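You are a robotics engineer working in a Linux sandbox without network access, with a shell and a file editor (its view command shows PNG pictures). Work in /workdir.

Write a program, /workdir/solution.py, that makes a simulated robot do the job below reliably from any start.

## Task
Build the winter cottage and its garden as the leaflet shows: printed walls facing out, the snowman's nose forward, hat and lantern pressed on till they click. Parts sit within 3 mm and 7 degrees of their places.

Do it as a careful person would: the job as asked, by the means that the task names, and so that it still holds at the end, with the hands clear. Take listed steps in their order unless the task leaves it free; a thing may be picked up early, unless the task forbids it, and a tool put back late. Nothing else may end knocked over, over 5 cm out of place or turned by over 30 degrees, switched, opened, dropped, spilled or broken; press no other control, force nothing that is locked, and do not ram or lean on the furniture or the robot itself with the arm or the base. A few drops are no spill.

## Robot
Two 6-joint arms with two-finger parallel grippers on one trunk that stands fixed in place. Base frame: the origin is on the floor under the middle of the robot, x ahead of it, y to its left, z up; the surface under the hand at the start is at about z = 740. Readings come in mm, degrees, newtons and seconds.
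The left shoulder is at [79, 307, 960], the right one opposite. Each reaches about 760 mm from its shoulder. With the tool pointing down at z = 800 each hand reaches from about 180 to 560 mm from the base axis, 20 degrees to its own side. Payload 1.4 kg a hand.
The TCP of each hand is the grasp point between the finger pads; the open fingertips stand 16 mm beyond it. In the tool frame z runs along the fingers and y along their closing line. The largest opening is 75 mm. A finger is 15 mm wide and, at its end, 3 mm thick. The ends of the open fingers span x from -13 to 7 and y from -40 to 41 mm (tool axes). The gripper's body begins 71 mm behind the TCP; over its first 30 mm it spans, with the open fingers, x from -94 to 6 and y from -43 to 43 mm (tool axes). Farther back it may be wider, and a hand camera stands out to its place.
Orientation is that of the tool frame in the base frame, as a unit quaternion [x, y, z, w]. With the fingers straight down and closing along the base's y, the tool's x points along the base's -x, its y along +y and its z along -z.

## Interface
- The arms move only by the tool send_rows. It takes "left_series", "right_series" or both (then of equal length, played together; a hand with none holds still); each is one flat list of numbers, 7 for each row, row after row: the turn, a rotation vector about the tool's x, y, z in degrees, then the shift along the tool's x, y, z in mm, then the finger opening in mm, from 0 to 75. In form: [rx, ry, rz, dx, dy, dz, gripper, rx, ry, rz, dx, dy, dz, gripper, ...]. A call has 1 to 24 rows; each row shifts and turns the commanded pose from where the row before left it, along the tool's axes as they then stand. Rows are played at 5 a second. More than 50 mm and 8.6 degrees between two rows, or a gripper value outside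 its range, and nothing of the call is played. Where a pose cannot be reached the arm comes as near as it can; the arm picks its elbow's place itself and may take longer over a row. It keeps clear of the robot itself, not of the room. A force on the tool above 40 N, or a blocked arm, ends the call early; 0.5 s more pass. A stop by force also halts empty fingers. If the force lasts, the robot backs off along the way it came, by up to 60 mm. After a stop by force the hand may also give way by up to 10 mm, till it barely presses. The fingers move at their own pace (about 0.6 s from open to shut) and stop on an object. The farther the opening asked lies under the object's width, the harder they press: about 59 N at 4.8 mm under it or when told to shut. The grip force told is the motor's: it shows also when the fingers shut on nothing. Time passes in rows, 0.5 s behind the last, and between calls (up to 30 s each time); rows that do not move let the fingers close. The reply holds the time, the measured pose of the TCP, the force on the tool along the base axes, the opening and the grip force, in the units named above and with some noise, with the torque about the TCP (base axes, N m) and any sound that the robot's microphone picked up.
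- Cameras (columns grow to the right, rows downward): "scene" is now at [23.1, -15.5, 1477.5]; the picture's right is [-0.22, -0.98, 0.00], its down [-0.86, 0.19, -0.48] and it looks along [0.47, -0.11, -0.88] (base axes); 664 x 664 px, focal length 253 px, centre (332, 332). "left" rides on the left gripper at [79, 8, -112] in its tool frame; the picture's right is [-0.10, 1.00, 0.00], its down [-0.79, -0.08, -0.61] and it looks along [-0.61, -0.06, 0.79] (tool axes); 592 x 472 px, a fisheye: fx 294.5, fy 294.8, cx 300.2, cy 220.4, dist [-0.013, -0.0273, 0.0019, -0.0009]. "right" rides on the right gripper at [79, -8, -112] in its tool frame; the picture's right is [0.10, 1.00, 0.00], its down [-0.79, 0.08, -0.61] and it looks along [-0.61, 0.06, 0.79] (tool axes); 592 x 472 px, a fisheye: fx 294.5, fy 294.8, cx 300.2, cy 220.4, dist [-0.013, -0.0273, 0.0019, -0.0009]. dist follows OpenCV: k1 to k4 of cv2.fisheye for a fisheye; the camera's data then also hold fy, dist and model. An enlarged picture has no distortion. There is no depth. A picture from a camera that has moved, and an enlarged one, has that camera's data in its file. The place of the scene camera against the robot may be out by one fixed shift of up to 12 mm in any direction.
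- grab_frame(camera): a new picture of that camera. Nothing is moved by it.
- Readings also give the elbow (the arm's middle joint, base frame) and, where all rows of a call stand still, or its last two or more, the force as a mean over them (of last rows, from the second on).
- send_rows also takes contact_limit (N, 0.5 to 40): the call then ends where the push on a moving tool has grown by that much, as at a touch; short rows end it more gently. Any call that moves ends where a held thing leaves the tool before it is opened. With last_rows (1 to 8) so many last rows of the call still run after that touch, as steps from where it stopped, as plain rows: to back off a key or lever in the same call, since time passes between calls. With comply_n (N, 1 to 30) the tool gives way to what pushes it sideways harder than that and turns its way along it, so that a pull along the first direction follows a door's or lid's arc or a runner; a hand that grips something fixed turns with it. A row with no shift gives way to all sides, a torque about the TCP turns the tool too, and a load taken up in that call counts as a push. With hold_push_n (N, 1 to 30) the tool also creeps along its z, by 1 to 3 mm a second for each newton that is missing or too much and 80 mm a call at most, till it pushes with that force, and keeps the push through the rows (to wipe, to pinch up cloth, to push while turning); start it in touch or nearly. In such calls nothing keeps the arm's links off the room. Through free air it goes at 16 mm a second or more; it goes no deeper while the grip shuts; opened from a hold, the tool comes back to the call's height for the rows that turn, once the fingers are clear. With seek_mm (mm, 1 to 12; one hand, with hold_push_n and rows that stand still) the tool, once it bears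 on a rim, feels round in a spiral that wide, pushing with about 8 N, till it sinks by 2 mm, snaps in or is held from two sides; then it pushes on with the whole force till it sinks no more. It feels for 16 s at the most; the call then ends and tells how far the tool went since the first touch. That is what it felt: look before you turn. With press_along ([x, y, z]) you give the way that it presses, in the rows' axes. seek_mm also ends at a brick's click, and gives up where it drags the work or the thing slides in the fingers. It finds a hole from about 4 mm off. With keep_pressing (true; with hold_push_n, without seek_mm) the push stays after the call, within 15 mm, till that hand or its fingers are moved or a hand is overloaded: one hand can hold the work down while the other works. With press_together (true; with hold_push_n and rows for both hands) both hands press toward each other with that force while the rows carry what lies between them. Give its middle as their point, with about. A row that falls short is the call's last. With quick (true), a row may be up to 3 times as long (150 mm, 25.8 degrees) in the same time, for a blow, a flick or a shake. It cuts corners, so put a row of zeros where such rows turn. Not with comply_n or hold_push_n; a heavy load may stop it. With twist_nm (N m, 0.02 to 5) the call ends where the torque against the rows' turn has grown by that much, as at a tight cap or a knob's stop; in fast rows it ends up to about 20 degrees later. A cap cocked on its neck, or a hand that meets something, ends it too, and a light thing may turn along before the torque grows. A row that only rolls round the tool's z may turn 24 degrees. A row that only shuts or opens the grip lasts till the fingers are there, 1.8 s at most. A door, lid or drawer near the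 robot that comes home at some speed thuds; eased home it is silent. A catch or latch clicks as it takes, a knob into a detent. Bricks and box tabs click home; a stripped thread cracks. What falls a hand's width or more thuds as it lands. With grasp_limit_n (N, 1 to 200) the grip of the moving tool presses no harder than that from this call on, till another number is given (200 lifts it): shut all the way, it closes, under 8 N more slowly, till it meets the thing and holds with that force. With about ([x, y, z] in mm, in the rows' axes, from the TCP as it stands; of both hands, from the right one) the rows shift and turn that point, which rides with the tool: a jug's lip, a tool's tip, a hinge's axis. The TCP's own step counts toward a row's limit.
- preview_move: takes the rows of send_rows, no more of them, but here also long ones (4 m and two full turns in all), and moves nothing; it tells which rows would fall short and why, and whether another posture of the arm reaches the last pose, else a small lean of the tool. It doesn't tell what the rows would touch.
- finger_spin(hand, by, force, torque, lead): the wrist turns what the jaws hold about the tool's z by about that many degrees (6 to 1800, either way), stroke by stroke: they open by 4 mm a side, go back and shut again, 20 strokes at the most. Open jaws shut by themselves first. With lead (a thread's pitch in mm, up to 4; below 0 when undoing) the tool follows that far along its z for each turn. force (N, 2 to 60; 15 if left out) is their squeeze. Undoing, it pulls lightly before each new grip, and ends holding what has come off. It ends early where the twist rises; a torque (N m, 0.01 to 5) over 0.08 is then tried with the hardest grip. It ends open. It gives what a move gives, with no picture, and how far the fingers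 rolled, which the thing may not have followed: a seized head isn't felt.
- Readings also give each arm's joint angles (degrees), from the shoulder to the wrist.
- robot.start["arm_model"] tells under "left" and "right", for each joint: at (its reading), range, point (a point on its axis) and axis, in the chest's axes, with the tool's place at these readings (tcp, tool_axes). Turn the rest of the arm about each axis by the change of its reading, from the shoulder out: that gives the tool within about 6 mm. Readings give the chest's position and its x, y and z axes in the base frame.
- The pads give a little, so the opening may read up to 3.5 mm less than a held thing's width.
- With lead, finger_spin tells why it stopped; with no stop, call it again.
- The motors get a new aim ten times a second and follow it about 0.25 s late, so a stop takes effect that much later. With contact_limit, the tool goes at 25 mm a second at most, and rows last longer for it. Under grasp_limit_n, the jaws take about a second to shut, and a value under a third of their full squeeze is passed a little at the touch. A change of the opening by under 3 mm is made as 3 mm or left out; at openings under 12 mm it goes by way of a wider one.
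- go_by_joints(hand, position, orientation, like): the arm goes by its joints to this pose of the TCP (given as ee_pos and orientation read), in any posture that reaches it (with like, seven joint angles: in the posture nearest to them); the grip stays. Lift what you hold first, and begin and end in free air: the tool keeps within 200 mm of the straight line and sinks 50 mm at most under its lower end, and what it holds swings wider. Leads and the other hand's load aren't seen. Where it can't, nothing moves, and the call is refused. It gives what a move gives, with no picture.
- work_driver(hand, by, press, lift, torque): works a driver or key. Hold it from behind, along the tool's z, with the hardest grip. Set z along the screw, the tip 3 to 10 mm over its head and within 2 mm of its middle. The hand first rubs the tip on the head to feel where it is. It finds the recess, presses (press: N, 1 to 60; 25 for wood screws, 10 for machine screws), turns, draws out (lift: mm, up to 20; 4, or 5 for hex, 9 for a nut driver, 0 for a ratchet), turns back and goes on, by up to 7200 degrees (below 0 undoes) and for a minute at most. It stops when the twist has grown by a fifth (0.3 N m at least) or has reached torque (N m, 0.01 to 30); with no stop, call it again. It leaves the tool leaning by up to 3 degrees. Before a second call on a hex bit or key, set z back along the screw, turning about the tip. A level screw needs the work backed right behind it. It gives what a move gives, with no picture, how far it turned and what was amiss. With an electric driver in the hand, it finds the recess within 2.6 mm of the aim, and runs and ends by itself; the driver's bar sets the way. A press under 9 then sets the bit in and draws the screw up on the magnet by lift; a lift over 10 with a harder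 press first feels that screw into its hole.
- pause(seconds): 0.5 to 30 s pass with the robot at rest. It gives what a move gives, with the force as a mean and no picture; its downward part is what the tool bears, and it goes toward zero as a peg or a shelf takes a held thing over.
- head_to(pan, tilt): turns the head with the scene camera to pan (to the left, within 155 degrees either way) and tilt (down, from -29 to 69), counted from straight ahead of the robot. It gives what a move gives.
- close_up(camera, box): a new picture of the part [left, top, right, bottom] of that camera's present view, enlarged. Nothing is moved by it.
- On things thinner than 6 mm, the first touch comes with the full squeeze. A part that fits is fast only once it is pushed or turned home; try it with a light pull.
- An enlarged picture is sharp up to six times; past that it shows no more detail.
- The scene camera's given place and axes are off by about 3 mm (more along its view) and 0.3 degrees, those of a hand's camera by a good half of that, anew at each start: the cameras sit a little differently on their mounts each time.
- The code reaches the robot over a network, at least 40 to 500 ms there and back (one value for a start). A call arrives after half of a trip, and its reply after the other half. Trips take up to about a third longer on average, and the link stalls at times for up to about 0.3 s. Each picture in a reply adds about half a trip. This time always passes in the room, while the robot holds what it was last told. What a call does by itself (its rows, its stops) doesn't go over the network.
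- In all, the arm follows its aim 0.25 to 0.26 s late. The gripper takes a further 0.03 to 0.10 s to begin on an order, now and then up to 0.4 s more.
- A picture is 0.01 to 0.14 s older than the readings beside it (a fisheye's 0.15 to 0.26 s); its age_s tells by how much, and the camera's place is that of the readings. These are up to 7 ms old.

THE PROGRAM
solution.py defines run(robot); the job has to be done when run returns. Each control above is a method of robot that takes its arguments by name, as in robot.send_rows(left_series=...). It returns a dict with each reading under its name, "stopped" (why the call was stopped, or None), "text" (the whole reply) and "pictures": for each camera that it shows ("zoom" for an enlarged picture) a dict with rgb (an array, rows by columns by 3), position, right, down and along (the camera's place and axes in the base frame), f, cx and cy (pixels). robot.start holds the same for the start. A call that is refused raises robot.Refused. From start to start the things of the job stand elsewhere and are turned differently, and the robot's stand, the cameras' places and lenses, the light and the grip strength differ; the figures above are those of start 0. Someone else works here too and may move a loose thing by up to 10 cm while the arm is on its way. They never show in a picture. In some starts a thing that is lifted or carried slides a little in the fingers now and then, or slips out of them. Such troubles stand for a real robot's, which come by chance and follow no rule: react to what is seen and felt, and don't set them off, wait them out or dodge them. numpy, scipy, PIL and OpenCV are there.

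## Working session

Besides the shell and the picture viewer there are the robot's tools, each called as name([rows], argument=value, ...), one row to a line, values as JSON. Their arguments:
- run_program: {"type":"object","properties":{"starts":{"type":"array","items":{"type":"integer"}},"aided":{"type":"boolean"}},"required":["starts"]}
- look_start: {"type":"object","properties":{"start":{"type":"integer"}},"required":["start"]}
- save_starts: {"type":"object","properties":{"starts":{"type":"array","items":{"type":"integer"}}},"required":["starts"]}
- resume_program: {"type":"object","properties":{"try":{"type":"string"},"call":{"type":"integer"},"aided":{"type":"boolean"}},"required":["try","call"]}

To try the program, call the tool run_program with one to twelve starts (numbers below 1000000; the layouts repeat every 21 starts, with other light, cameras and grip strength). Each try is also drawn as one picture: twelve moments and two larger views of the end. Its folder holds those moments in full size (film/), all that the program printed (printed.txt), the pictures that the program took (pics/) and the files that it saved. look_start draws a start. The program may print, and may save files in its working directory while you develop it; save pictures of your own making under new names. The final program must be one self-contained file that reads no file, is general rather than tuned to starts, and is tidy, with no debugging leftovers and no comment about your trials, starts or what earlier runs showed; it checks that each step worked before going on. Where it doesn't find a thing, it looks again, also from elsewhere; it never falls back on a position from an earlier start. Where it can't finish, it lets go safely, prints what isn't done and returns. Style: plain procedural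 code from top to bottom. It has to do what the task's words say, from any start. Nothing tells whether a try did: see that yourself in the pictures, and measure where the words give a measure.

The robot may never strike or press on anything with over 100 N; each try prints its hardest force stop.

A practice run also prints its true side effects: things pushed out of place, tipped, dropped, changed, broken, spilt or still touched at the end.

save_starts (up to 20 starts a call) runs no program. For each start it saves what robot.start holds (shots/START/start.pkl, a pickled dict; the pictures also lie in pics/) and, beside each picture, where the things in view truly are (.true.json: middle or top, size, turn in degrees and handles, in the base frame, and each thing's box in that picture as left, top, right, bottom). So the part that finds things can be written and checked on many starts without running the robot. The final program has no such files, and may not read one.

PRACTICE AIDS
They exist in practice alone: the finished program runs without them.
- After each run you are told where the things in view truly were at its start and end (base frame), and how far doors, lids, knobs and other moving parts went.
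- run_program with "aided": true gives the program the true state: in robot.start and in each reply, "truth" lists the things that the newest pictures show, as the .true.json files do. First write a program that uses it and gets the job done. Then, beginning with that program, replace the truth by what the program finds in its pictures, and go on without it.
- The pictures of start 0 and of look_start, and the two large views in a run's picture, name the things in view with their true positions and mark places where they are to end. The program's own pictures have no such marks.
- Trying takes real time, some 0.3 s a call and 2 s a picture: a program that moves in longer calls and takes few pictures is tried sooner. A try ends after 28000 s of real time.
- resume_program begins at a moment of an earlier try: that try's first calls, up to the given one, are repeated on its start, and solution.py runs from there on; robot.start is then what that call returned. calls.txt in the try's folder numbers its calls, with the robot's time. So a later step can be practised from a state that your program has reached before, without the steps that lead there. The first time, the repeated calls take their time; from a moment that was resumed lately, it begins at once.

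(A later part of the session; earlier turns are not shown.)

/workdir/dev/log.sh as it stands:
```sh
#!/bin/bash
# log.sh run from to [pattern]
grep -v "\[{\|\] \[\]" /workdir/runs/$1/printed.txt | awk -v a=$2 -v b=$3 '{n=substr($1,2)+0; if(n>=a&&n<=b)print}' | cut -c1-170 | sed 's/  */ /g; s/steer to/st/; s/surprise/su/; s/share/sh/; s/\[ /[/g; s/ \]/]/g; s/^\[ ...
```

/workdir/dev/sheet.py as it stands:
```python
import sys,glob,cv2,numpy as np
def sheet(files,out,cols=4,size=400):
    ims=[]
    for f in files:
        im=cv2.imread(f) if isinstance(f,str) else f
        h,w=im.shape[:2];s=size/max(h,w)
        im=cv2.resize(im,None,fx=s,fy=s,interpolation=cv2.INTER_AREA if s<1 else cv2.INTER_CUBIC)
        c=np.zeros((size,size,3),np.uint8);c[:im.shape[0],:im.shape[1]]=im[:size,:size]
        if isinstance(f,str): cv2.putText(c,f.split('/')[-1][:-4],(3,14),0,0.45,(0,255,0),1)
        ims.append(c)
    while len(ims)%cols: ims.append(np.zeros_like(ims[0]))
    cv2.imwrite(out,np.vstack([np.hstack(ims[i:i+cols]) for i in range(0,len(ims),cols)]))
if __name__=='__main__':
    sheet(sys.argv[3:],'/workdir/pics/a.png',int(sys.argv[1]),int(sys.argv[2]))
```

```bash
cd /workdir; cat dev/e9.py; ls runs | tail -22; for s in 15 11; do echo == $s; grep -n "CHECKPOINT" runs/013_start$s/printed.txt | cut -c1-80; done
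```

```text
def experiment(robot):
    cell = begin(robot)
    survey(cell)
    rng = np.random.default_rng(which_start(robot))
    LOG = []
    base = cell["things"]["base"]["T"]
    F = np.array(FRICTION); mid = F.mean(0)
    for arm in cell["arms"].values():
        calibrate(cell, arm)
        hand = arm["hand"]
        for posture in range(2):
            while True:
                R = turn("z", rng.uniform(0, 360)) @ turn("y", -rng.uniform(0, 20) - 25 * posture) @ DOWN
                T = pose(R, apply(base, (rng.uniform(-80, 80), rng.uniform(-70, 60), 50)))
                if pose_costs(arm, lifted(T, -20)[None], 30, room_maps(cell))[0] < 4: break
            travel(cell, arm, T, 30)
            def go(tag, aims, look=False, target=None):
                send_aims(cell, arm, aims)
                e = {"tag": tag, "hand": hand, "posture": posture, "q": arm["q"], "aims": np.array(aims), "target": target, "errors": arm["errors"], "tcp": DEV["last"][hand + "_ee_pos"]}
                if look:
                    view = hand_view(cell, arm)
                    found = fit([view], board_marks(cell, arm, "base"), base, T[:3, 3], spread(2, 0.7))
                    e.update(true=base @ inv(found["T"]) @ tool_pose(arm), share=found["share"])
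                LOG.append(e)
            q0 = arm["q"].copy()
            go("centre", [arm["q"] + mid], True)
            def wiggle(tag, away, profile, look):
                on = away != 0
                target = np.where(on, q0 + rng.uniform(-0.2, 0.2, 6), arm["q"])
                back = np.where(on, np.where(away > 0, F[0], F[1]), mid)
                lead = np.where(on, np.where(away > 0, F[1], F[0]), mid)
                aims = [target + away + back] * 2 + [target + away * s + lead for s in profile] + [target + lead] * 1 + [target + mid]
                go(tag, aims, look, target)
            W = np.array([0, 0, 0, -1.2, 1.2, 1.2])
            for k, profile in enumerate(([0], [0.6, 0.2, 0], [0.8, 0.5, 0.25, 0.1, 0.03, 0])):
                for rep in range(5):
                    wiggle("W%d" % k, W, profile, k == 1)
            for rep in range(4):
                wiggle("V", np.array([0, -0.8, 0, 0, 0, 0]), [0.6, 0.2, 0], True)
            points, axes, _ = arm_frames(hand, q0)
            J = np.radians(np.cross(axes, T[:3, 3] - points)).T
            A = np.array([0.6, 0, 0.9, 0, 0, 1.2])
            A[[1, 3, 4]] = np.linalg.solve(J[:, [1, 3, 4]], (0, 0, 9) - J @ A)
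            for k, profile in enumerate(([0.5, 0], [0.8, 0.5, 0.25, 0.1, 0.03, 0])):
                for rep in range(5):
                    wiggle("A%d" % k, A, profile, k == 0)
            pickle.dump(LOG, open("log.pkl", "wb"))
        park(cell, arm)
010_start19
010_start4
010_start8
010_start9
011_start2
012_start11
012_start13
012_start15
012_start16
012_start17
012_start19
012_start8
012_start9
013_start11
013_start13
013_start15
013_start16
013_start9
014_start13
014_start15
014_start16
014_start9
== 15
13:[39 94s] CHECKPOINT snowman body cpu 9
34:[62 131s] CHECKPOINT lamp post cpu 10
58:[91 187s] CHECKPOINT lantern cpu 11
82:[118 242s] CHECKPOINT snowman head cpu 12
140:[182 327s] CHECKPOINT hat cpu 16
167:[210 380s] CHECKPOINT end cpu 17
== 11
13:[40 98s] CHECKPOINT snowman body cpu 10
38:[67 152s] CHECKPOINT lamp post cpu 11
57:[88 193s] CHECKPOINT lantern cpu 12
82:[115 253s] CHECKPOINT snowman head cpu 13
110:[155 326s] CHECKPOINT hat cpu 16
151:[195 404s] CHECKPOINT end cpu 17
```

```bash
cd /workdir; cat dev/vis.py
```

```text
# ---------------------------------------------------------------- pictures

def make_view(picture):
    """A picture with its camera: T holds the camera's right, down, along and place."""
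    axes = np.array([picture["right"], picture["down"], picture["along"]], float).T
    rgb = np.asarray(picture["rgb"], np.float32)
    return {"T": pose(Rotation.from_matrix(axes).as_matrix(), picture["position"]), "rgb": rgb, "f": picture["f"],
            "fy": picture.get("fy", picture["f"]), "cx": picture["cx"], "cy": picture["cy"],
            "dist": picture["dist"] if picture.get("model") == "fisheye" else None}


def project(view, points):
    x, y, z = np.moveaxis(apply(inv(view["T"]), points), -1, 0)
    if view["dist"] is None:
        scale = 1 / np.maximum(z, 1.0)
    else:
        r = np.maximum(np.hypot(x, y), 1e-9)
        t = np.minimum(np.arctan2(r, z), 1.5)
        k = view["dist"]
        scale = t * (1 + t * t * (k[0] + t * t * (k[1] + t * t * (k[2] + t * t * k[3])))) / r
    return np.stack([view["cx"] + view["f"] * x * scale, view["cy"] + view["fy"] * y * scale], -1) - PIXEL_CENTRE


def in_picture(view, uv, margin=3):
    height, width = view["rgb"].shape[:2]
    ok = (uv[..., 0] > margin) & (uv[..., 0] < width - 1 - margin) & (uv[..., 1] > margin)
    ok &= uv[..., 1] < height - 1 - margin
    if view["dist"] is not None:
        ok &= np.hypot(uv[..., 0] - view["cx"], uv[..., 1] - view["cy"]) < 285
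    return ok


def sample(image, uv):
    uv = np.asarray(uv, np.float32)
    return cv2.remap(image, uv[..., 0], uv[..., 1], cv2.INTER_LINEAR, borderMode=cv2.BORDER_REPLICATE)


def shifted(T, pivot, twist):
    """The pose T, shifted by twist[:3] and turned by twist[3:] about the pivot."""
    R = rot(twist[3:])
    return pose(R, pivot + twist[:3] - R @ pivot) @ T


def spread(shift, degrees, R=np.eye(3)):
    """Covariance of a pose that is unsure by these mm and degrees along the axes R."""
    cov = np.zeros((6, 6))
    cov[:3, :3] = R @ np.diag(np.broadcast_to(shift, 3) ** 2.0) @ R.T
    cov[3:, 3:] = R @ np.diag(np.radians(np.broadcast_to(degrees, 3)) ** 2) @ R.T
    return cov


def picture_edges(view, marks, pivot):
    """Where the edge points fall in the picture, their normals, and how they move with a twist about the pivot."""
    uv = project(view, marks[:, :3])
    flow = np.stack([project(view, marks[:, :3] + 0.1 * e) - uv for e in np.eye(3)], 2) * 10
    tangent = np.einsum("nij,nj->ni", flow, marks[:, 3:6])
    length = np.linalg.norm(tangent, axis=1)
    scale = np.linalg.norm(flow, axis=(1, 2)) / np.sqrt(2)
    normal = np.stack([-tangent[:, 1], tangent[:, 0]], 1) / np.maximum(length, 1e-9)[:, None]
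    side = np.sign(np.einsum("ni,nij,nj->n", normal, flow, marks[:, 6:]))
    normal[side < 0] *= -1
    motion = np.concatenate([flow, np.cross((marks[:, :3] - pivot)[:, None, :], flow)], 2)
    ok = in_picture(view, uv) & (length > 0.25 * scale)
    return {"uv": uv[ok], "normal": normal[ok], "signed": side[ok] != 0, "motion": motion[ok], "scale": scale[ok]}


def edge_maps(rgb, shrink):
    """Edge strength (0 to 1) across 8 directions, then of a rise in brightness along 16."""
    tone = np.log(cv2.GaussianBlur(rgb, (0, 0), 0.7) + 30)
    tone = cv2.resize(tone, None, fx=1 / shrink, fy=1 / shrink, interpolation=cv2.INTER_AREA)
    tone = cv2.transform(tone, 2.2 * np.eye(3) - 0.4)
    gx, gy = (cv2.Sobel(tone, cv2.CV_32F, *d, scale=0.25) for d in ((1, 0), (0, 1)))
    xx, xy, yy, lx, ly = (cv2.transform(a, np.full((1, 3), 1 / 3)) for a in (gx * gx, gx * gy, gy * gy, gx, gy))
    maps = []
    for k in range(24):
        c, s = float(np.cos(k * np.pi / 8)), float(np.sin(k * np.pi / 8))
        along = np.sqrt(np.abs(s * s * xx - 2 * c * s * xy + c * c * yy))
        if k < 8:
            e = np.maximum(np.sqrt(np.abs(c * c * xx + 2 * c * s * xy + s * s * yy)) - along, 0)
        else:
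            e = np.maximum(-c * lx - s * ly - along, 0)
        maps.append(cv2.GaussianBlur(e * e / (e * e + (0.1 if k < 8 else 0.25) ** 2), (0, 0), 0.8))
    return np.array(maps)


def coarse_search(views, edges, cov):
    """The twist within the covariance that lays most edge points on edges of the pictures."""
    rng = np.random.default_rng(0)
    sizes, axes = np.linalg.eigh(cov)
    root = axes * np.sqrt(sizes.clip(0))
    parts = []
    for view, e in zip(views, edges):
        if len(e["uv"]) < 5:
            continue
        keep = rng.permutation(len(e["uv"]))[:220]
        k = np.round(np.arctan2(e["normal"][keep, 1], e["normal"][keep, 0]) * 8 / np.pi).astype(int)
        motion = (e["motion"][keep] @ root).astype(np.float32)
        reach = np.sqrt((motion ** 2).sum((1, 2)).mean())
        low = np.maximum(e["uv"].min(0) - 3 * reach - 16, 0).astype(int)
        high = (e["uv"].max(0) + 3 * reach + 16).astype(int)
        parts.append((view["rgb"][low[1]:high[1], low[0]:high[0]], (e["uv"][keep] - low).astype(np.float32), motion,
                      np.where(e["signed"][keep], 8 + k % 16, k % 8), reach, {}))
    if not parts:
        return np.zeros(6)
    width, best = 1.0, np.zeros((1, 6))
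    for count in (2500, 900, 600, 500, 400):
        tries = best[rng.integers(len(best), size=count)] + width * rng.standard_normal((count, 6))
        tries[:len(best)] = best
        score = -0.006 * (tries ** 2).sum(1)
        for rgb, uv, motion, channel, reach, maps in parts:
            least = np.log2(max(rgb.shape) / 450)
            shrink = int(2 ** np.clip(np.round(max(least, np.log2(reach * width / 3.5 + 1e-6))), 0, 3))
            if shrink not in maps:
                maps[shrink] = edge_maps(rgb, shrink)
            at = (uv[:, :, None] + motion @ tries.T.astype(np.float32) + 0.5) / shrink
            u = np.clip(at[:, 0].astype(int), 0, maps[shrink].shape[2] - 1)
            v = np.clip(at[:, 1].astype(int), 0, maps[shrink].shape[1] - 1)
            score += maps[shrink][channel[:, None], v, u].sum(0) / sum(len(p[1]) for p in parts)
        best = tries[np.argsort(-score)[:max(4, count // 80)]]
        width *= 0.42
    return root @ best[0]


def nearest_edges(view, e, reach):
    """For each edge point, the distance along its normal to the best edge within reach, and that edge's strength."""
    steps = np.arange(-np.ceil(reach) - 1.5, np.ceil(reach) + 1.6, 0.5)
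    along = e["normal"][:, ::-1] * [1, -1]
    line = e["uv"][:, None] + steps[None, :, None] * e["normal"][:, None]
    profile = sum(sample(view["rgb"], line + t * along[:, None]) for t in (-1, 0, 1)) / 3
    profile = gaussian_filter1d(profile, 1.2, axis=1, mode="nearest")
    rise = (profile[:, 2:] - profile[:, :-2]) / (profile.mean(1, keepdims=True) + 30)
    strength = np.where(e["signed"][:, None], np.maximum(rise.mean(2), 0), np.sqrt(rise.mean(2) ** 2 + 5 * rise.var(2)))
    steps = steps[1:-1]
    peak = (strength[:, 1:-1] >= strength[:, :-2]) & (strength[:, 1:-1] > strength[:, 2:])
    worth = peak * strength[:, 1:-1] / (strength[:, 1:-1] + 0.06) * np.exp(-0.5 * (steps[1:-1] / (0.8 * reach)) ** 2)
    k = worth.argmax(1) + 1
    a, b, c = (strength[np.arange(len(k)), k + d] for d in (-1, 0, 1))
    offset = steps[k] + 0.25 * (a - c) / np.minimum(a - 2 * b + c, -1e-9)
    return np.clip(offset, -reach - 1, reach + 1), np.where(worth.max(1) > 0, b, 0)


def fit(views, find_marks, T, pivot, cov, search=True):
    """Fits edges to pictures, starting at pose T with the covariance cov about the pivot.

    find_marks(view, T) gives the visible edge points. Returns the pose, its covariance and the share of points on edges.
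    """
    pivot = np.asarray(pivot, float)
    twist = np.zeros(6)
    if search:
        edges = [picture_edges(view, find_marks(view, T), pivot) for view in views]
        twist = coarse_search(views, edges, cov)
    prior = np.linalg.inv(cov + 1e-12 * np.eye(6))
    for reach in (4, 3, 2.5, 2, 2):
        now = shifted(T, pivot, twist)
        rows, offsets, weights, units = [np.zeros((0, 6))], [[]], [[]], [[]]
        for view in views:
            e = picture_edges(view, find_marks(view, now), pivot + twist[:3])
            if len(e["uv"]) < 5:
                continue
            unit = max(1.0, 0.22 * np.median(e["scale"]))
            offset, strength = nearest_edges(view, e, reach * unit)
            rows.append(np.einsum("ni,nij->nj", e["normal"], e["motion"]) / unit)
            offsets.append(offset / unit)
            weights.append(strength ** 2 / (strength ** 2 + np.where(e["signed"], 0.05, 0.02) ** 2))
            units.append(np.full(len(offset), min(1.0, 150 / len(offset))))
        rows, offsets, weights, units = np.vstack(rows), np.hstack(offsets), np.hstack(weights), np.hstack(units)
        step = np.zeros(6)
        for _ in range(4):
            left = offsets - rows @ step
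            w = units * weights / (1 + (left / (0.25 * reach)) ** 2) ** 2
            info = rows.T @ (w[:, None] * rows) + prior
            step = np.linalg.solve(info, rows.T @ (w * offsets) - prior @ twist)
        twist = twist + step
    share = float(np.mean(weights * (np.abs(offsets - rows @ step) < 1.0))) if len(rows) else 0.0
    return {"T": shifted(T, pivot, twist), "cov": np.linalg.inv(info), "share": share, "count": len(rows),
            "twist": twist, "surprise": float(np.sqrt(twist @ prior @ twist))}


def mosaic(views):
    """Joins enlarged pictures, taken from one place, into one view."""
    f = max(view["f"] for view in views)
    spans = np.array([(np.array([[0, 0], view["rgb"].shape[1::-1]]) - (view["cx"], view["cy"])) * f / view["f"]
                      for view in views])
    low = np.floor(spans[:, 0].min(0))
    size = tuple(int(n) for n in spans[:, 1].max(0) - low)
    rgb = np.zeros(size[::-1] + (3,), np.float32)
    for view, span in zip(views, spans):
        k = f / view["f"]
        shift = span[0] - low + (k - 1) * PIXEL_CENTRE
        cv2.warpAffine(view["rgb"], np.array([[k, 0, shift[0]], [0, k, shift[1]]]), size, rgb, cv2.INTER_LINEAR,
                       cv2.BORDER_TRANSPARENT)
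    return {"T": views[0]["T"], "rgb": rgb, "f": f, "fy": f, "cx": -low[0], "cy": -low[1], "dist": None}
```

```bash
cd /workdir; dev/log.sh 013_start15 118 182 "steer|held|fit snow|STOP|TEXT" | cut -c1-110; echo; dev/log.sh 013_start11 115 155 "steer|held|fit snow|STOP|TEXT" | cut -c1-110; ls runs/013_start15/fit_01[3-6]*
```

```text
122 fit snowman head sh 0.63 n 75 col 0.70 su 0.7 d [-0.5 -0.9 -0.4] [-0.1 0. 0.5]
129 fit snowman body sh 0.82 n 118 col 0.43 su 0.9 d [0.4 0.2 0.] [0. -0.1 -0.]
129 fit held snowman head sh 0.57 n 57 col 0.54 su 0.9 d [-0.7 -0.5 -0.] [-1.6 -0.1 0.]
142 fit snowman body sh 0.83 n 109 col 0.38 su 0.4 d [0.1 -0.1 0.] [0. -0. 0.]
142 fit held snowman head sh 0.56 n 57 col 0.54 su 0.4 d [-0. 0.2 -0.2] [-0.6 -0.4 0.]
147 fit snowman body sh 0.82 n 102 col 0.34 su 0.2 d [-0.1 -0. 0.] [0. 0. 0.]
147 fit held snowman head sh 0.55 n 57 col 0.52 su 0.5 d [0.3 0.2 -0.5] [-0.3 0. 0.]
152 fit snowman body sh 0.80 n 105 col 0.17 su 0.2 d [0. -0.1 0.] [0. 0. 0.]
152 fit held snowman head sh 0.54 n 57 col 0.53 su 0.3 d [-0.3 0.2 -0.2] [-0.4 -0.2 -0.]
160 fit snowman body sh 0.81 n 101 col 0.14 su 3.1 d [-0.4 -1.5 -0.] [0.1 0. 0.]
160 fit held snowman head sh 0.54 n 57 col 0.53 su 0.3 d [0.1 -0. -0.3] [-0.5 0.1 0.]
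170 fit snowman head sh 0.25 n 57 col 0.13 su 1.4 d [0.6 -0.1 -2.8] [0.2 0.7 0.1]
173 fit snowman head sh 0.27 n 55 col 0.06 su 0.7 d [0.2 -0.2 -0.1] [0.3 0.2 -0.1]

121 fit snowman head sh 0.62 n 85 col 0.72 su 0.5 d [-0.1 0.6 -0.2] [0. -0. -0.5]
129 fit snowman body sh 0.77 n 127 col 0.58 su 0.5 d [-0.2 0.1 0.] [0. -0.1 0.]
129 fit held snowman head sh 0.60 n 69 col 0.47 su 1.8 d [-0.5 2. -1.2] [-0.3 0.7 0.4]
143 fit snowman head sh 0.33 n 69 col 0.27 su 2.7 d [0.8 0.7 1.3] [0.2 -0.4 -7.8]
146 fit snowman head sh 0.26 n 65 col 0.14 su 0.5 d [0.2 -0. 0.1] [-0.2 -0. -0.1]
runs/013_start15/fit_0142_held_snowman_head.jpg
runs/013_start15/fit_0142_snowman_body.jpg
runs/013_start15/fit_0147_held_snowman_head.jpg
runs/013_start15/fit_0147_snowman_body.jpg
runs/013_start15/fit_0152_held_snowman_head.jpg
runs/013_start15/fit_0152_snowman_body.jpg
runs/013_start15/fit_0160_held_snowman_head.jpg
runs/013_start15/fit_0160_snowman_body.jpg
```

```bash
cd /workdir; dev/log.sh 013_start15 128 168 " st " | cut -c1-110; echo; dev/log.sh 013_start11 128 142 " st " | cut -c1-110; python3 dev/sheet.py 2 560 runs/013_start15/fit_0142_held_snowman_head.jpg runs/013_start15/fit_0142_snowman_body.jpg
```

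```text
130 st [0. 0. 27.5 0.] off [1.8 0.4 27.8] [-4.0, -1.0, 0.3] 20.0
131 st [0. 0. 27.5 0.] off [1.4 -0.7 28.4] [1.9, 2.2, -0.6] 20.0
132 st [0. 0. 27.5 0.] off [-2.4 -1.6 27.7] [5.1, 3.2, -0.3] 20.0
133 st [0. 0. 27.5 0.] off [1. -0.2 27.7] [5.0, 1.5, -1.0] 20.0
134 st [0. 0. 16. 0.] off [1.3 -2.6 22.4] [0.6, -0.4, 5.0] 20.0
135 st [0. 0. 27.5 0.] off [-0.8 1.8 25.4] [4.7, 1.5, -0.6] 20.0
136 st [0. 0. 27.5 0.] off [-0.9 0.4 24.9] [-0.4, 0.3, 0.0] 20.0
137 st [0. 0. 27.5 0.] off [-0.3 2.4 27.4] [-0.5, -1.4, -1.6] 20.0
138 st [0. 0. 27.5 0.] off [-1.5 0.8 26.9] [-4.9, -1.9, -0.3] 20.0
139 st [0. 0. 16. 0.] off [0.6 -1. 23.2] [-3.2, -2.6, 4.6] 20.0
140 st [0. 0. 32. 0.] off [0.5 -0.1 32.3] [4.3, 1.5, -1.3] 20.0
143 st [0. 0. 27.5 0.] off [-0.4 0.3 26.1] [-0.9, 0.3, 1.5] 20.0
144 st [0. 0. 16. 0.] off [1.3 -3.1 22.] [1.9, -0.3, 4.0] 20.0
145 st [0. 0. 32. 0.] off [-0.6 1.5 28.1] [4.3, 1.0, -1.2] 20.0
148 st [0. 0. 27.5 0.] off [0.4 -0.1 25.7] [-0.8, 0.5, 0.5] 20.0
149 st [0. 0. 16. 0.] off [1.5 -3.1 23.] [3.8, 3.0, 6.6] 20.0
150 st [0. 0. 32. 0.] off [-1. 1.5 29.6] [4.2, 1.5, -1.0] 20.0
153 st [0. 0. 27.5 0.] off [-0.8 2.3 27.2] [-2.3, -1.3, 0.7] 20.0
154 st [0. 0. 27.5 0.] off [-1.2 1.9 26.8] [-4.1, -0.8, 0.2] 20.0
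155 st [0. 0. 27.5 0.] off [0.3 1. 27.2] [-5.3, -2.9, -0.2] 20.0
156 st [0. 0. 27.5 0.] off [1.2 0. 27.1] [-2.4, -1.3, 0.5] 20.0
157 st [0. 0. 16. 0.] off [0.5 -2.9 23.2] [3.9, 3.1, 6.3] 20.0
158 st [0. 0. 32. 0.] off [-2.2 4. 29.2] [6.8, 2.0, -2.8] 20.0
161 st [0. 0. 27.5 0.] off [-1. 1.5 26.3] [-3.6, -0.6, -0.5] 20.0
162 st [0. 0. 27.5 0.] off [-0.2 0.6 26.7] [-9.6, -5.0, 0.2] 20.0
163 st [0. 0. 27.5 0.] off [-1.5 0.2 25.3] [-5.0, -2.7, -0.4] 20.0
164 st [0. 0. 27.5 0.] off [-0.4 1.1 27.1] [1.1, 0.8, -1.7] 20.0
165 st [0. 0. 16. 0.] off [-0.2 0.5 16.9] [-1.3, 0.3, 2.1] 20.0
166 st [0. 0. -3. 0.] off [2.9 -8.4 14.6] [1.1, -0.5, 8.0] 20.0

130 st [0. 0. 27.5 0.] off [0.7 -2.2 22.] [2.1, 0.3, 0.6] 20.2
131 st [0. 0. 27.5 0.] off [0.1 -0.9 24.8] [1.4, 0.1, -2.1] 20.2
132 st [0. 0. 27.5 0.] off [0.4 -0.1 27.4] [5.8, 1.3, -2.8] 20.2
133 st [0. 0. 16. 0.] off [1.2 1.9 20.5] [0.5, 0.6, 4.0] 20.2
134 st [0. 0. 27.5 0.] off [0.9 -0.6 27.2] [-1.7, 0.4, -2.4] 20.2
135 st [0. 0. 27.5 0.] off [0.3 0.6 27.4] [3.4, 0.6, -2.7] 20.2
136 st [0. 0. 27.5 0.] off [0.9 0.8 26.5] [2.0, 0.2, -1.6] 20.2
137 st [0. 0. 27.5 0.] off [-0.1 -1.5 26.] [5.3, 1.2, 0.6] 20.2
138 st [0. 0. 16. 0.] off [0.2 -0.7 15.5] [-0.8, -0.5, 1.4] 20.2
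139 st [0. 0. -3. 0.] off [0.9 1.4 0.4] [-0.2, 0.1, 4.5] 20.2
```

View /workdir/pics/a.png

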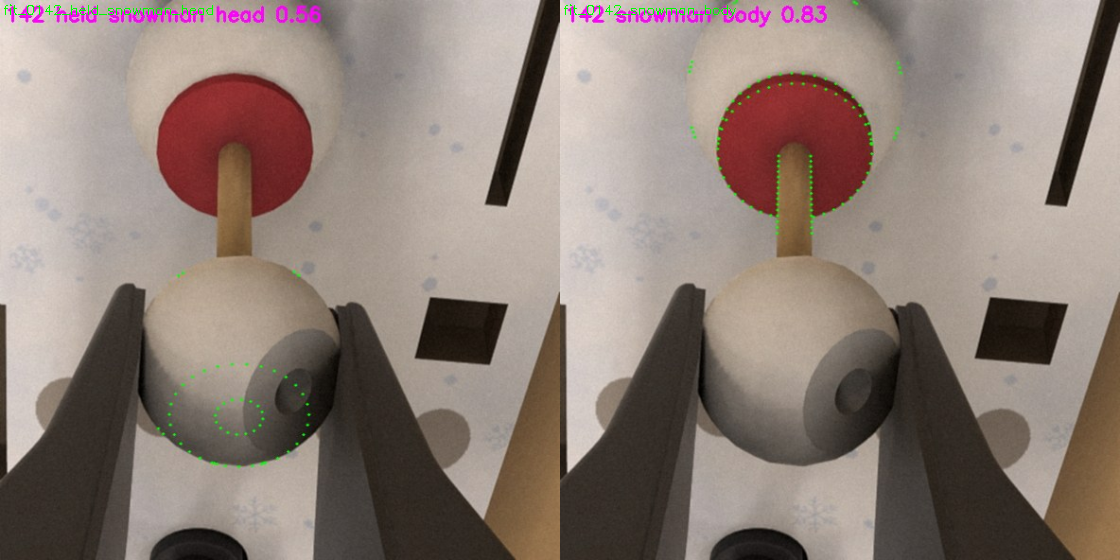

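```bash
cd /workdir; python3 dev/sheet.py 3 400 runs/013_start15/fit_0122_snowman_head.jpg runs/013_start15/fit_0129_held_snowman_head.jpg runs/013_start15/fit_0160_held_snowman_head.jpg runs/013_start11/fit_0121_snowman_head.jpg runs/013_start11/fit_0129_held_snowman_head.jpg runs/013_start11/fit_0143_snowman_head.jpg; dev/log.sh 013_start15 118 128 | cut -c1-140
```

```text
118 CHECKPOINT snowman head cpu 12
118 plan snowman head right goal 4.1 [54. 43. 97. 40. 95. 98.]
121 near snowman head 0.68 [0. 0. 0.]
122 fit snowman head sh 0.63 n 75 col 0.70 su 0.7 d [-0.5 -0.9 -0.4] [-0.1 0. 0.5]
123 miss [-0.1 0.1 1.] [-0. -0. 0.3]
124 gripped snowman head 20.0 22.9
```

View /workdir/pics/a.png

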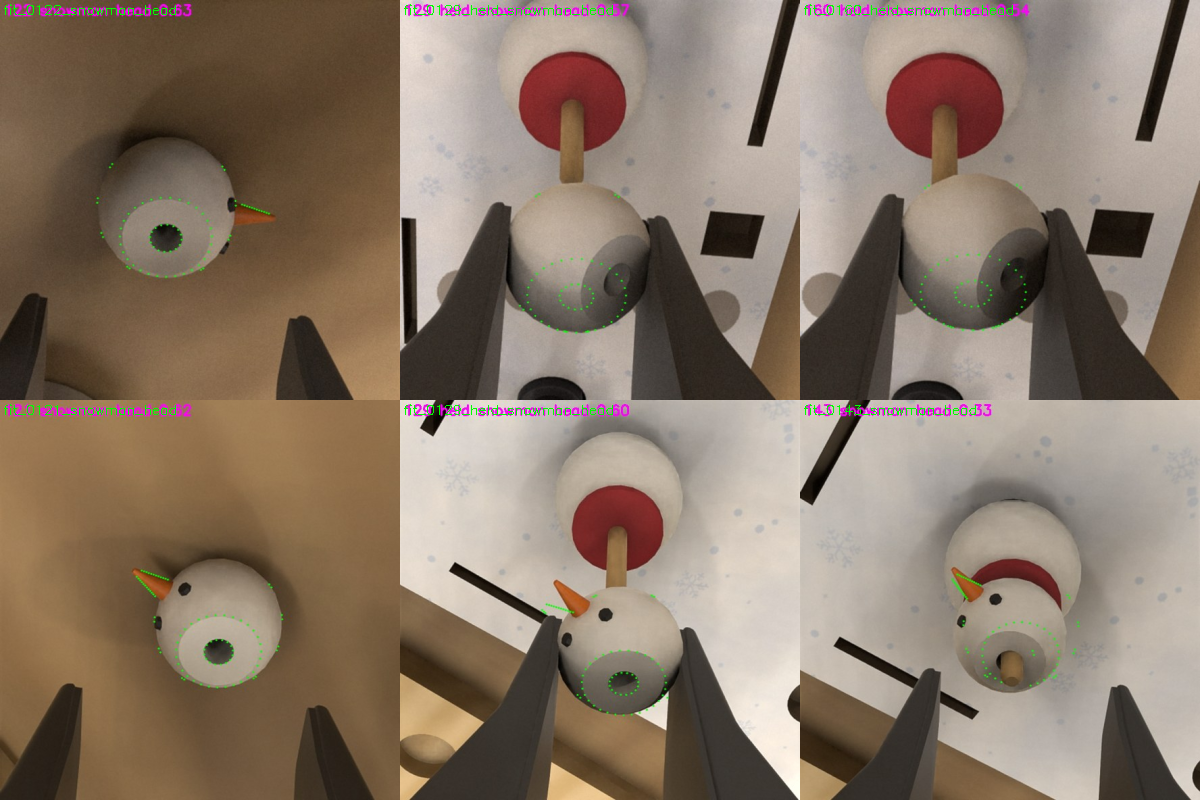

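```bash
cd /workdir; for s in 13 9 16; do echo == $s; dev/log.sh 013_start$s 0 999 " st |CHECKP" | awk '/CHECKP/{print $3,$4; next} {print}' | python3 -c "
import sys,re
prev=None;name=''
for l in sys.stdin:
    m=re.findall(r'\[([^\]]*)\]',l)
    if len(m)<3: name=l.strip(); continue
    t=[float(x) for x in m[0].split()];o=[float(x) for x in m[1].split()]
    if prev and 12.9<=prev[0][2]<=13.6 and any(w in name for w in ('gable','wall','fence','gate','tree')): print(name[:6],l.split()[0],prev[0][3],prev[1],'->',o)
    prev=(t,o)
"; done
```

```text
== 13
window 83 0.0 [1.8, -0.5, 15.5] -> [0.8, -1.5, 15.3]
window 84 0.0 [0.8, -1.5, 15.3] -> [0.3, 1.3, 13.8]
window 85 0.0 [0.3, 1.3, 13.8] -> [-0.2, 0.9, 13.3]
window 86 0.0 [-0.2, 0.9, 13.3] -> [0.0, 0.6, 2.9]
window 106 0.0 [-0.5, -0.3, 12.7] -> [0.2, -1.8, 9.0]
window 108 0.0 [-1.5, 2.7, 10.8] -> [-0.5, -0.8, 14.4]
window 109 0.0 [-0.5, -0.8, 14.4] -> [0.6, 0.4, 10.2]
window 110 0.0 [0.6, 0.4, 10.2] -> [-0.1, -0.1, 7.7]
window 112 -4.0 [-1.7, 0.1, 8.0] -> [-1.7, -0.0, 8.1]
window 113 -4.0 [-1.7, -0.0, 8.1] -> [-1.8, -0.0, 9.3]
window 114 -4.0 [-1.8, -0.0, 9.3] -> [-1.7, -0.2, 8.8]
window 115 -4.0 [-1.7, -0.2, 8.8] -> [-1.8, -0.1, 5.9]
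door g 135 0.0 [-2.1, -0.4, 13.6] -> [-0.8, -0.5, 13.8]
door g 136 0.0 [-0.8, -0.5, 13.8] -> [-2.4, -2.0, 10.4]
door g 137 0.0 [-2.4, -2.0, 10.4] -> [-1.8, -0.3, 8.9]
door g 138 0.0 [-1.8, -0.3, 8.9] -> [-0.6, -0.3, 3.3]
side w 157 0.0 [-0.6, -0.3, 13.8] -> [0.2, 0.0, 7.9]
side w 159 0.0 [-0.3, 0.9, 14.2] -> [1.8, -0.6, 13.2]
side w 160 0.0 [1.8, -0.6, 13.2] -> [1.2, -0.4, 14.4]
side w 161 0.0 [1.2, -0.4, 14.4] -> [-1.2, 0.8, 12.5]
side w 162 0.0 [-1.2, 0.8, 12.5] -> [-1.5, 0.5, 2.4]
side w 187 0.0 [1.2, 1.0, 13.7] -> [1.5, 0.4, 13.9]
side w 188 0.0 [1.5, 0.4, 13.9] -> [0.5, 0.3, 14.3]
side w 189 0.0 [0.5, 0.3, 14.3] -> [1.3, -0.7, 3.3]
side w 216 0.0 [-1.8, 2.2, 12.7] -> [-2.0, 2.5, 13.7]
side w 217 0.0 [-2.0, 2.5, 13.7] -> [-3.9, 3.6, 11.1]
side w 218 0.0 [-3.9, 3.6, 11.1] -> [-3.8, 2.3, 12.0]
side w 219 0.0 [-3.8, 2.3, 12.0] -> [-2.1, 2.9, 9.5]
side w 221 0.0 [-3.0, 2.5, 11.7] -> [-3.1, 3.1, 10.1]
side w 222 0.0 [-3.1, 3.1, 10.1] -> [-3.3, 3.4, 12.8]
side w 223 0.0 [-3.3, 3.4, 12.8] -> [-2.6, 2.3, 13.8]
side w 224 0.0 [-2.6, 2.3, 13.8] -> [-3.1, 2.8, 9.8]
side w 226 -4.0 [0.1, 2.5, 11.8] -> [0.9, 2.9, 11.6]
side w 227 -4.0 [0.9, 2.9, 11.6] -> [1.8, 3.1, 12.1]
side w 228 -4.0 [1.8, 3.1, 12.1] -> [1.6, 2.8, 12.0]
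side w 229 -4.0 [1.6, 2.8, 12.0] -> [3.1, 1.4, 12.0]
side w 232 0.0 [2.2, 0.4, 19.3] -> [1.2, 0.9, 14.7]
side w 233 0.0 [1.2, 0.9, 14.7] -> [1.4, -1.8, 13.1]
side w 234 0.0 [1.4, -1.8, 13.1] -> [2.2, -1.0, 13.7]
side w 235 0.0 [2.2, -1.0, 13.7] -> [2.1, -2.5, 10.5]
side w 237 4.0 [-4.4, 3.9, 23.5] -> [-10.2, 5.7, 10.6]
side w 238 4.0 [-10.2, 5.7, 10.6] -> [-9.5, 6.3, 14.2]
side w 239 4.0 [-9.5, 6.3, 14.2] -> [-9.5, 5.8, 12.6]
side w 240 4.0 [-9.5, 5.8, 12.6] -> [-10.2, 2.3, 15.1]
side w 243 0.0 [-0.2, 2.4, 12.7] -> [-0.2, 3.0, 13.8]
side w 244 0.0 [-0.2, 3.0, 13.8] -> [-1.5, 3.7, 10.9]
side w 245 0.0 [-1.5, 3.7, 10.9] -> [-1.9, 3.2, 9.8]
side w 246 0.0 [-1.9, 3.2, 9.8] -> [-1.9, 2.7, 8.6]
side w 248 -4.0 [-0.1, 2.6, 11.3] -> [2.0, 3.1, 12.6]
side w 249 -4.0 [2.0, 3.1, 12.6] -> [2.1, 2.8, 12.6]
side w 250 -4.0 [2.1, 2.8, 12.6] -> [2.9, 3.4, 11.7]
side w 251 -4.0 [2.9, 3.4, 11.7] -> [6.1, 1.3, 12.2]
side w 254 0.0 [-0.2, 3.6, 11.9] -> [-0.6, 2.1, 15.3]
side w 255 0.0 [-0.6, 2.1, 15.3] -> [-3.1, 3.2, 11.2]
side w 256 0.0 [-3.1, 3.2, 11.2] -> [-2.7, 2.2, 13.1]
side w 257 0.0 [-2.7, 2.2, 13.1] -> [-1.4, 1.7, 9.5]
side w 259 4.0 [-8.8, 5.2, 18.5] -> [-9.7, 5.6, 13.8]
side w 260 4.0 [-9.7, 5.6, 13.8] -> [-10.5, 6.4, 11.4]
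side w 261 4.0 [-10.5, 6.4, 11.4] -> [-8.0, 5.4, 21.7]
side w 262 4.0 [-8.0, 5.4, 21.7] -> [-7.3, 4.7, 10.2]
== 9
window 73 0.0 [5.0, -2.3, 14.5] -> [2.0, -0.7, 14.0]
window 74 0.0 [2.0, -0.7, 14.0] -> [1.1, 0.4, 12.7]
window 75 0.0 [1.1, 0.4, 12.7] -> [0.1, 0.3, 14.0]
window 76 0.0 [0.1, 0.3, 14.0] -> [-0.7, -0.4, 7.1]
window 78 0.0 [1.8, 0.7, 13.2] -> [1.8, -1.4, 12.8]
window 79 0.0 [1.8, -1.4, 12.8] -> [1.5, -0.4, 12.8]
window 80 0.0 [1.5, -0.4, 12.8] -> [0.9, -1.2, 14.0]
window 81 0.0 [0.9, -1.2, 14.0] -> [3.4, -0.5, 11.3]
window 83 -4.0 [1.4, 0.4, 10.4] -> [8.1, -1.3, 9.5]
window 86 0.0 [3.6, -1.7, 11.1] -> [2.7, -2.0, 12.8]
window 87 0.0 [2.7, -2.0, 12.8] -> [1.8, -0.8, 11.7]
window 88 0.0 [1.8, -0.8, 11.7] -> [0.4, -0.8, 11.3]
window 89 0.0 [0.4, -0.8, 11.3] -> [1.4, -0.4, 9.2]
window 91 4.0 [0.3, -1.2, 14.0] -> [2.4, -2.6, 16.4]
window 92 4.0 [2.4, -2.6, 16.4] -> [2.9, -1.5, 16.9]
window 93 4.0 [2.9, -1.5, 16.9] -> [0.8, -2.1, 15.7]
window 94 4.0 [0.8, -2.1, 15.7] -> [6.0, -4.6, 11.6]
window 97 0.0 [1.1, 0.6, 11.1] -> [-2.4, 1.6, 11.8]
window 98 0.0 [-2.4, 1.6, 11.8] -> [-0.4, 0.3, 11.0]
window 99 0.0 [-0.4, 0.3, 11.0] -> [-0.9, -0.0, 2.6]
window 118 0.0 [-2.2, -1.7, 9.5] -> [-0.3, -1.1, 10.9]
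window 119 0.0 [-0.3, -1.1, 10.9] -> [0.9, -1.0, 9.8]
window 120 0.0 [0.9, -1.0, 9.8] -> [-1.1, -0.9, 12.0]
window 121 0.0 [-1.1, -0.9, 12.0] -> [2.7, 2.0, 8.7]
window 123 0.0 [0.1, 2.0, 11.5] -> [1.2, 0.0, 10.7]
window 124 0.0 [1.2, 0.0, 10.7] -> [-1.2, -1.2, 11.1]
window 125 0.0 [-1.2, -1.2, 11.1] -> [1.1, -0.4, 15.0]
window 126 0.0 [1.1, -0.4, 15.0] -> [2.4, 1.9, 8.9]
window 128 -4.0 [1.8, 2.6, 12.1] -> [1.6, 1.4, 12.6]
window 129 -4.0 [1.6, 1.4, 12.6] -> [2.7, 0.5, 12.6]
window 132 0.0 [0.9, 2.0, 13.8] -> [0.5, 1.2, 12.2]
window 133 0.0 [0.5, 1.2, 12.2] -> [-0.4, 1.1, 11.9]
window 134 0.0 [-0.4, 1.1, 11.9] -> [2.2, 1.7, 16.2]
window 135 0.0 [2.2, 1.7, 16.2] -> [1.7, 3.3, 11.1]
window 137 4.0 [0.1, -0.2, 13.2] -> [-2.7, -5.7, 5.9]
window 140 0.0 [0.6, 0.4, 11.4] -> [4.2, 2.1, 8.7]
window 142 -4.0 [3.2, 4.1, 11.6] -> [2.0, 1.8, 11.8]
window 143 -4.0 [2.0, 1.8, 11.8] -> [4.3, -1.0, 11.6]
window 146 0.0 [0.6, 3.4, 13.5] -> [1.8, 1.6, 14.4]
window 147 0.0 [1.8, 1.6, 14.4] -> [-0.6, 0.9, 13.2]
window 148 0.0 [-0.6, 0.9, 13.2] -> [1.0, 0.7, 14.5]
window 149 0.0 [1.0, 0.7, 14.5] -> [3.8, 3.5, 9.2]
window 151 4.0 [1.5, 1.8, 15.9] -> [-0.1, 0.5, 12.9]
window 152 4.0 [-0.1, 0.5, 12.9] -> [-2.7, -5.3, 5.0]
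window 155 0.0 [2.0, 2.0, 11.9] -> [1.3, 3.6, 15.2]
window 156 0.0 [1.3, 3.6, 15.2] -> [3.7, 2.2, 18.7]
window 157 0.0 [3.7, 2.2, 18.7] -> [1.8, 1.6, 16.7]
window 158 0.0 [1.8, 1.6, 16.7] -> [4.2, 3.6, 9.1]
window 160 -4.0 [2.5, 1.9, 12.1] -> [3.1, 1.7, 11.8]
window 161 -4.0 [3.1, 1.7, 11.8] -> [2.7, 1.0, 12.1]
window 162 -4.0 [2.7, 1.0, 12.1] -> [4.9, -0.7, 11.9]
door g 193 0.0 [-0.3, -0.4, 9.8] -> [1.5, 2.1, 8.3]
door g 195 0.0 [-0.5, -0.6, 13.7] -> [0.7, 1.0, 9.2]
door g 197 -4.0 [0.8, 1.6, 12.1] -> [4.0, 3.3, 12.4]
door g 200 0.0 [3.4, 2.9, 15.9] -> [2.2, 4.8, 19.4]
door g 201 0.0 [2.2, 4.8, 19.4] -> [0.3, -0.0, 11.3]
door g 202 0.0 [0.3, -0.0, 11.3] -> [1.1, 1.2, 9.5]
door g 204 4.0 [-0.4, 0.6, 15.3] -> [0.2, -0.4, 9.4]
door g 207 0.0 [0.2, 1.9, 12.9] -> [0.2, 1.1, 12.7]
door g 208 0.0 [0.2, 1.1, 12.7] -> [1.2, 0.1, 13.0]
door g 209 0.0 [1.2, 0.1, 13.0] -> [-1.6, 1.0, 12.4]
door g 210 0.0 [-1.6, 1.0, 12.4] -> [0.0, 1.2, 9.5]
door g 212 -4.0 [-0.9, 1.9, 12.0] -> [1.9, 2.6, 12.2]
door g 213 -4.0 [1.9, 2.6, 12.2] -> [1.5, 1.6, 11.8]
door g 214 -4.0 [1.5, 1.6, 11.8] -> [4.3, 3.5, 12.2]
door g 217 0.0 [0.4, 2.2, 11.6] -> [4.4, 3.1, 17.3]
door g 218 0.0 [4.4, 3.1, 17.3] -> [-0.4, 2.2, 12.1]
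door g 219 0.0 [-0.4, 2.2, 12.1] -> [0.1, 0.7, 12.4]
door g 220 0.0 [0.1, 0.7, 12.4] -> [1.5, 1.0, 9.3]
door g 222 4.0 [2.1, 3.1, 17.1] -> [0.8, 4.1, 18.8]
door g 223 4.0 [0.8, 4.1, 18.8] -> [0.2, 2.5, 14.8]
door g 224 4.0 [0.2, 2.5, 14.8] -> [1.5, 3.7, 18.7]
door g 225 4.0 [1.5, 3.7, 18.7] -> [-2.0, -1.3, 6.7]
door g 228 0.0 [-0.1, 4.5, 16.9] -> [-0.2, 1.4, 12.0]
door g 229 0.0 [-0.2, 1.4, 12.0] -> [1.0, 0.4, 11.8]
door g 230 0.0 [1.0, 0.4, 11.8] -> [-0.5, 0.0, 16.3]
door g 231 0.0 [-0.5, 0.0, 16.3] -> [1.8, 1.7, 9.4]
door g 233 -4.0 [0.4, 1.9, 12.1] -> [2.3, 1.9, 12.4]
door g 234 -4.0 [2.3, 1.9, 12.4] -> [2.1, 1.8, 12.6]
door g 235 -4.0 [2.1, 1.8, 12.6] -> [6.0, 3.3, 12.7]
side w 269 0.0 [5.2, -7.1, 25.1] -> [7.7, -8.2, 25.3]
side w 270 0.0 [7.7, -8.2, 25.3] -> [6.7, -9.5, 24.6]
side w 271 0.0 [6.7, -9.5, 24.6] -> [8.0, -9.1, 24.2]
side w 272 0.0 [8.0, -9.1, 24.2] -> [9.8, -12.9, 22.1]
side w 274 0.0 [6.6, -9.5, 23.0] -> [7.4, -7.4, 23.4]
side w 275 0.0 [7.4, -7.4, 23.4] -> [7.9, -7.7, 23.2]
side w 276 0.0 [7.9, -7.7, 23.2] -> [6.1, -5.9, 22.1]
side w 277 0.0 [6.1, -5.9, 22.1] -> [9.2, -11.6, 18.5]
side w 279 -4.0 [7.4, -7.0, 20.6] -> [6.0, -6.6, 19.5]
side w 280 -4.0 [6.0, -6.6, 19.5] -> [5.9, -6.9, 18.8]
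side w 281 -4.0 [5.9, -6.9, 18.8] -> [6.2, -6.1, 18.3]
side w 282 -4.0 [6.2, -6.1, 18.3] -> [1.7, -7.6, 15.5]
side w 285 0.0 [3.8, -5.8, 15.1] -> [3.9, -4.2, 16.3]
side w 286 0.0 [3.9, -4.2, 16.3] -> [2.7, -3.2, 16.1]
side w 287 0.0 [2.7, -3.2, 16.1] -> [3.0, -3.6, 15.9]
side w 288 0.0 [3.0, -3.6, 15.9] -> [5.9, -6.1, 13.1]
side w 290 4.0 [2.2, -1.2, 18.7] -> [0.8, -2.9, 16.0]
side w 291 4.0 [0.8, -2.9, 16.0] -> [1.1, -4.6, 19.3]
side w 292 4.0 [1.1, -4.6, 19.3] -> [0.5, -3.9, 16.1]
side w 293 4.0 [0.5, -3.9, 16.1] -> [2.2, -8.0, 14.6]
side w 296 0.0 [2.7, -2.1, 12.1] -> [2.1, -4.4, 15.8]
side w 297 0.0 [2.1, -4.4, 15.8] -> [2.2, -3.1, 15.7]
side w 298 0.0 [2.2, -3.1, 15.7] -> [2.4, -4.1, 15.4]
side w 299 0.0 [2.4, -4.1, 15.4] -> [4.4, -4.2, 13.9]
side w 301 -4.0 [2.9, -1.2, 11.2] -> [2.8, -6.6, 14.8]
side w 304 0.0 [1.8, -0.1, 12.5] -> [1.6, -0.4, 12.3]
side w 305 0.0 [1.6, -0.4, 12.3] -> [1.7, -1.9, 13.1]
side w 306 0.0 [1.7, -1.9, 13.1] -> [2.4, -2.5, 17.5]
side w 307 0.0 [2.4, -2.5, 17.5] -> [4.8, -8.9, 9.6]
side w 309 4.0 [0.0, 0.3, 12.8] -> [-1.1, -2.3, 6.2]
== 16
green  54 0.0 [-4.1, 1.0, 11.0] -> [-1.4, -1.0, 14.4]
green  55 0.0 [-1.4, -1.0, 14.4] -> [0.1, 0.2, 14.6]
green  56 0.0 [0.1, 0.2, 14.6] -> [2.8, -0.7, 4.2]
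teal t 77 0.0 [-0.1, 0.8, 13.9] -> [-0.9, -0.8, 2.3]
gold t 97 0.0 [1.5, -0.5, 13.2] -> [1.4, 0.3, 14.2]
gold t 98 0.0 [1.4, 0.3, 14.2] -> [2.4, -0.7, 15.8]
gold t 99 0.0 [2.4, -0.7, 15.8] -> [2.0, 0.4, 14.7]
gold t 100 0.0 [2.0, 0.4, 14.7] -> [1.8, 0.6, 4.1]
gate p 119 0.0 [-1.6, 1.3, 11.5] -> [-0.8, 1.0, 11.9]
gate p 120 0.0 [-0.8, 1.0, 11.9] -> [-1.1, -0.3, 13.7]
gate p 121 0.0 [-1.1, -0.3, 13.7] -> [0.7, 0.4, 13.8]
gate p 122 0.0 [0.7, 0.4, 13.8] -> [0.2, -0.2, 4.5]
gate p 140 0.0 [-1.6, -0.3, 10.9] -> [-0.2, -1.4, 12.7]
gate p 141 0.0 [-0.2, -1.4, 12.7] -> [-1.3, -0.3, 11.7]
gate p 142 0.0 [-1.3, -0.3, 11.7] -> [0.2, -0.6, 12.3]
gate p 143 0.0 [0.2, -0.6, 12.3] -> [0.6, -0.5, 2.6]
fence  166 0.0 [-1.5, 1.8, 12.2] -> [-1.0, 1.5, 13.2]
fence  167 0.0 [-1.0, 1.5, 13.2] -> [-0.8, 0.9, 12.8]
fence  168 0.0 [-0.8, 0.9, 12.8] -> [-0.9, 0.8, 13.9]
fence  169 0.0 [-0.9, 0.8, 13.9] -> [-0.6, -0.0, 0.9]
```

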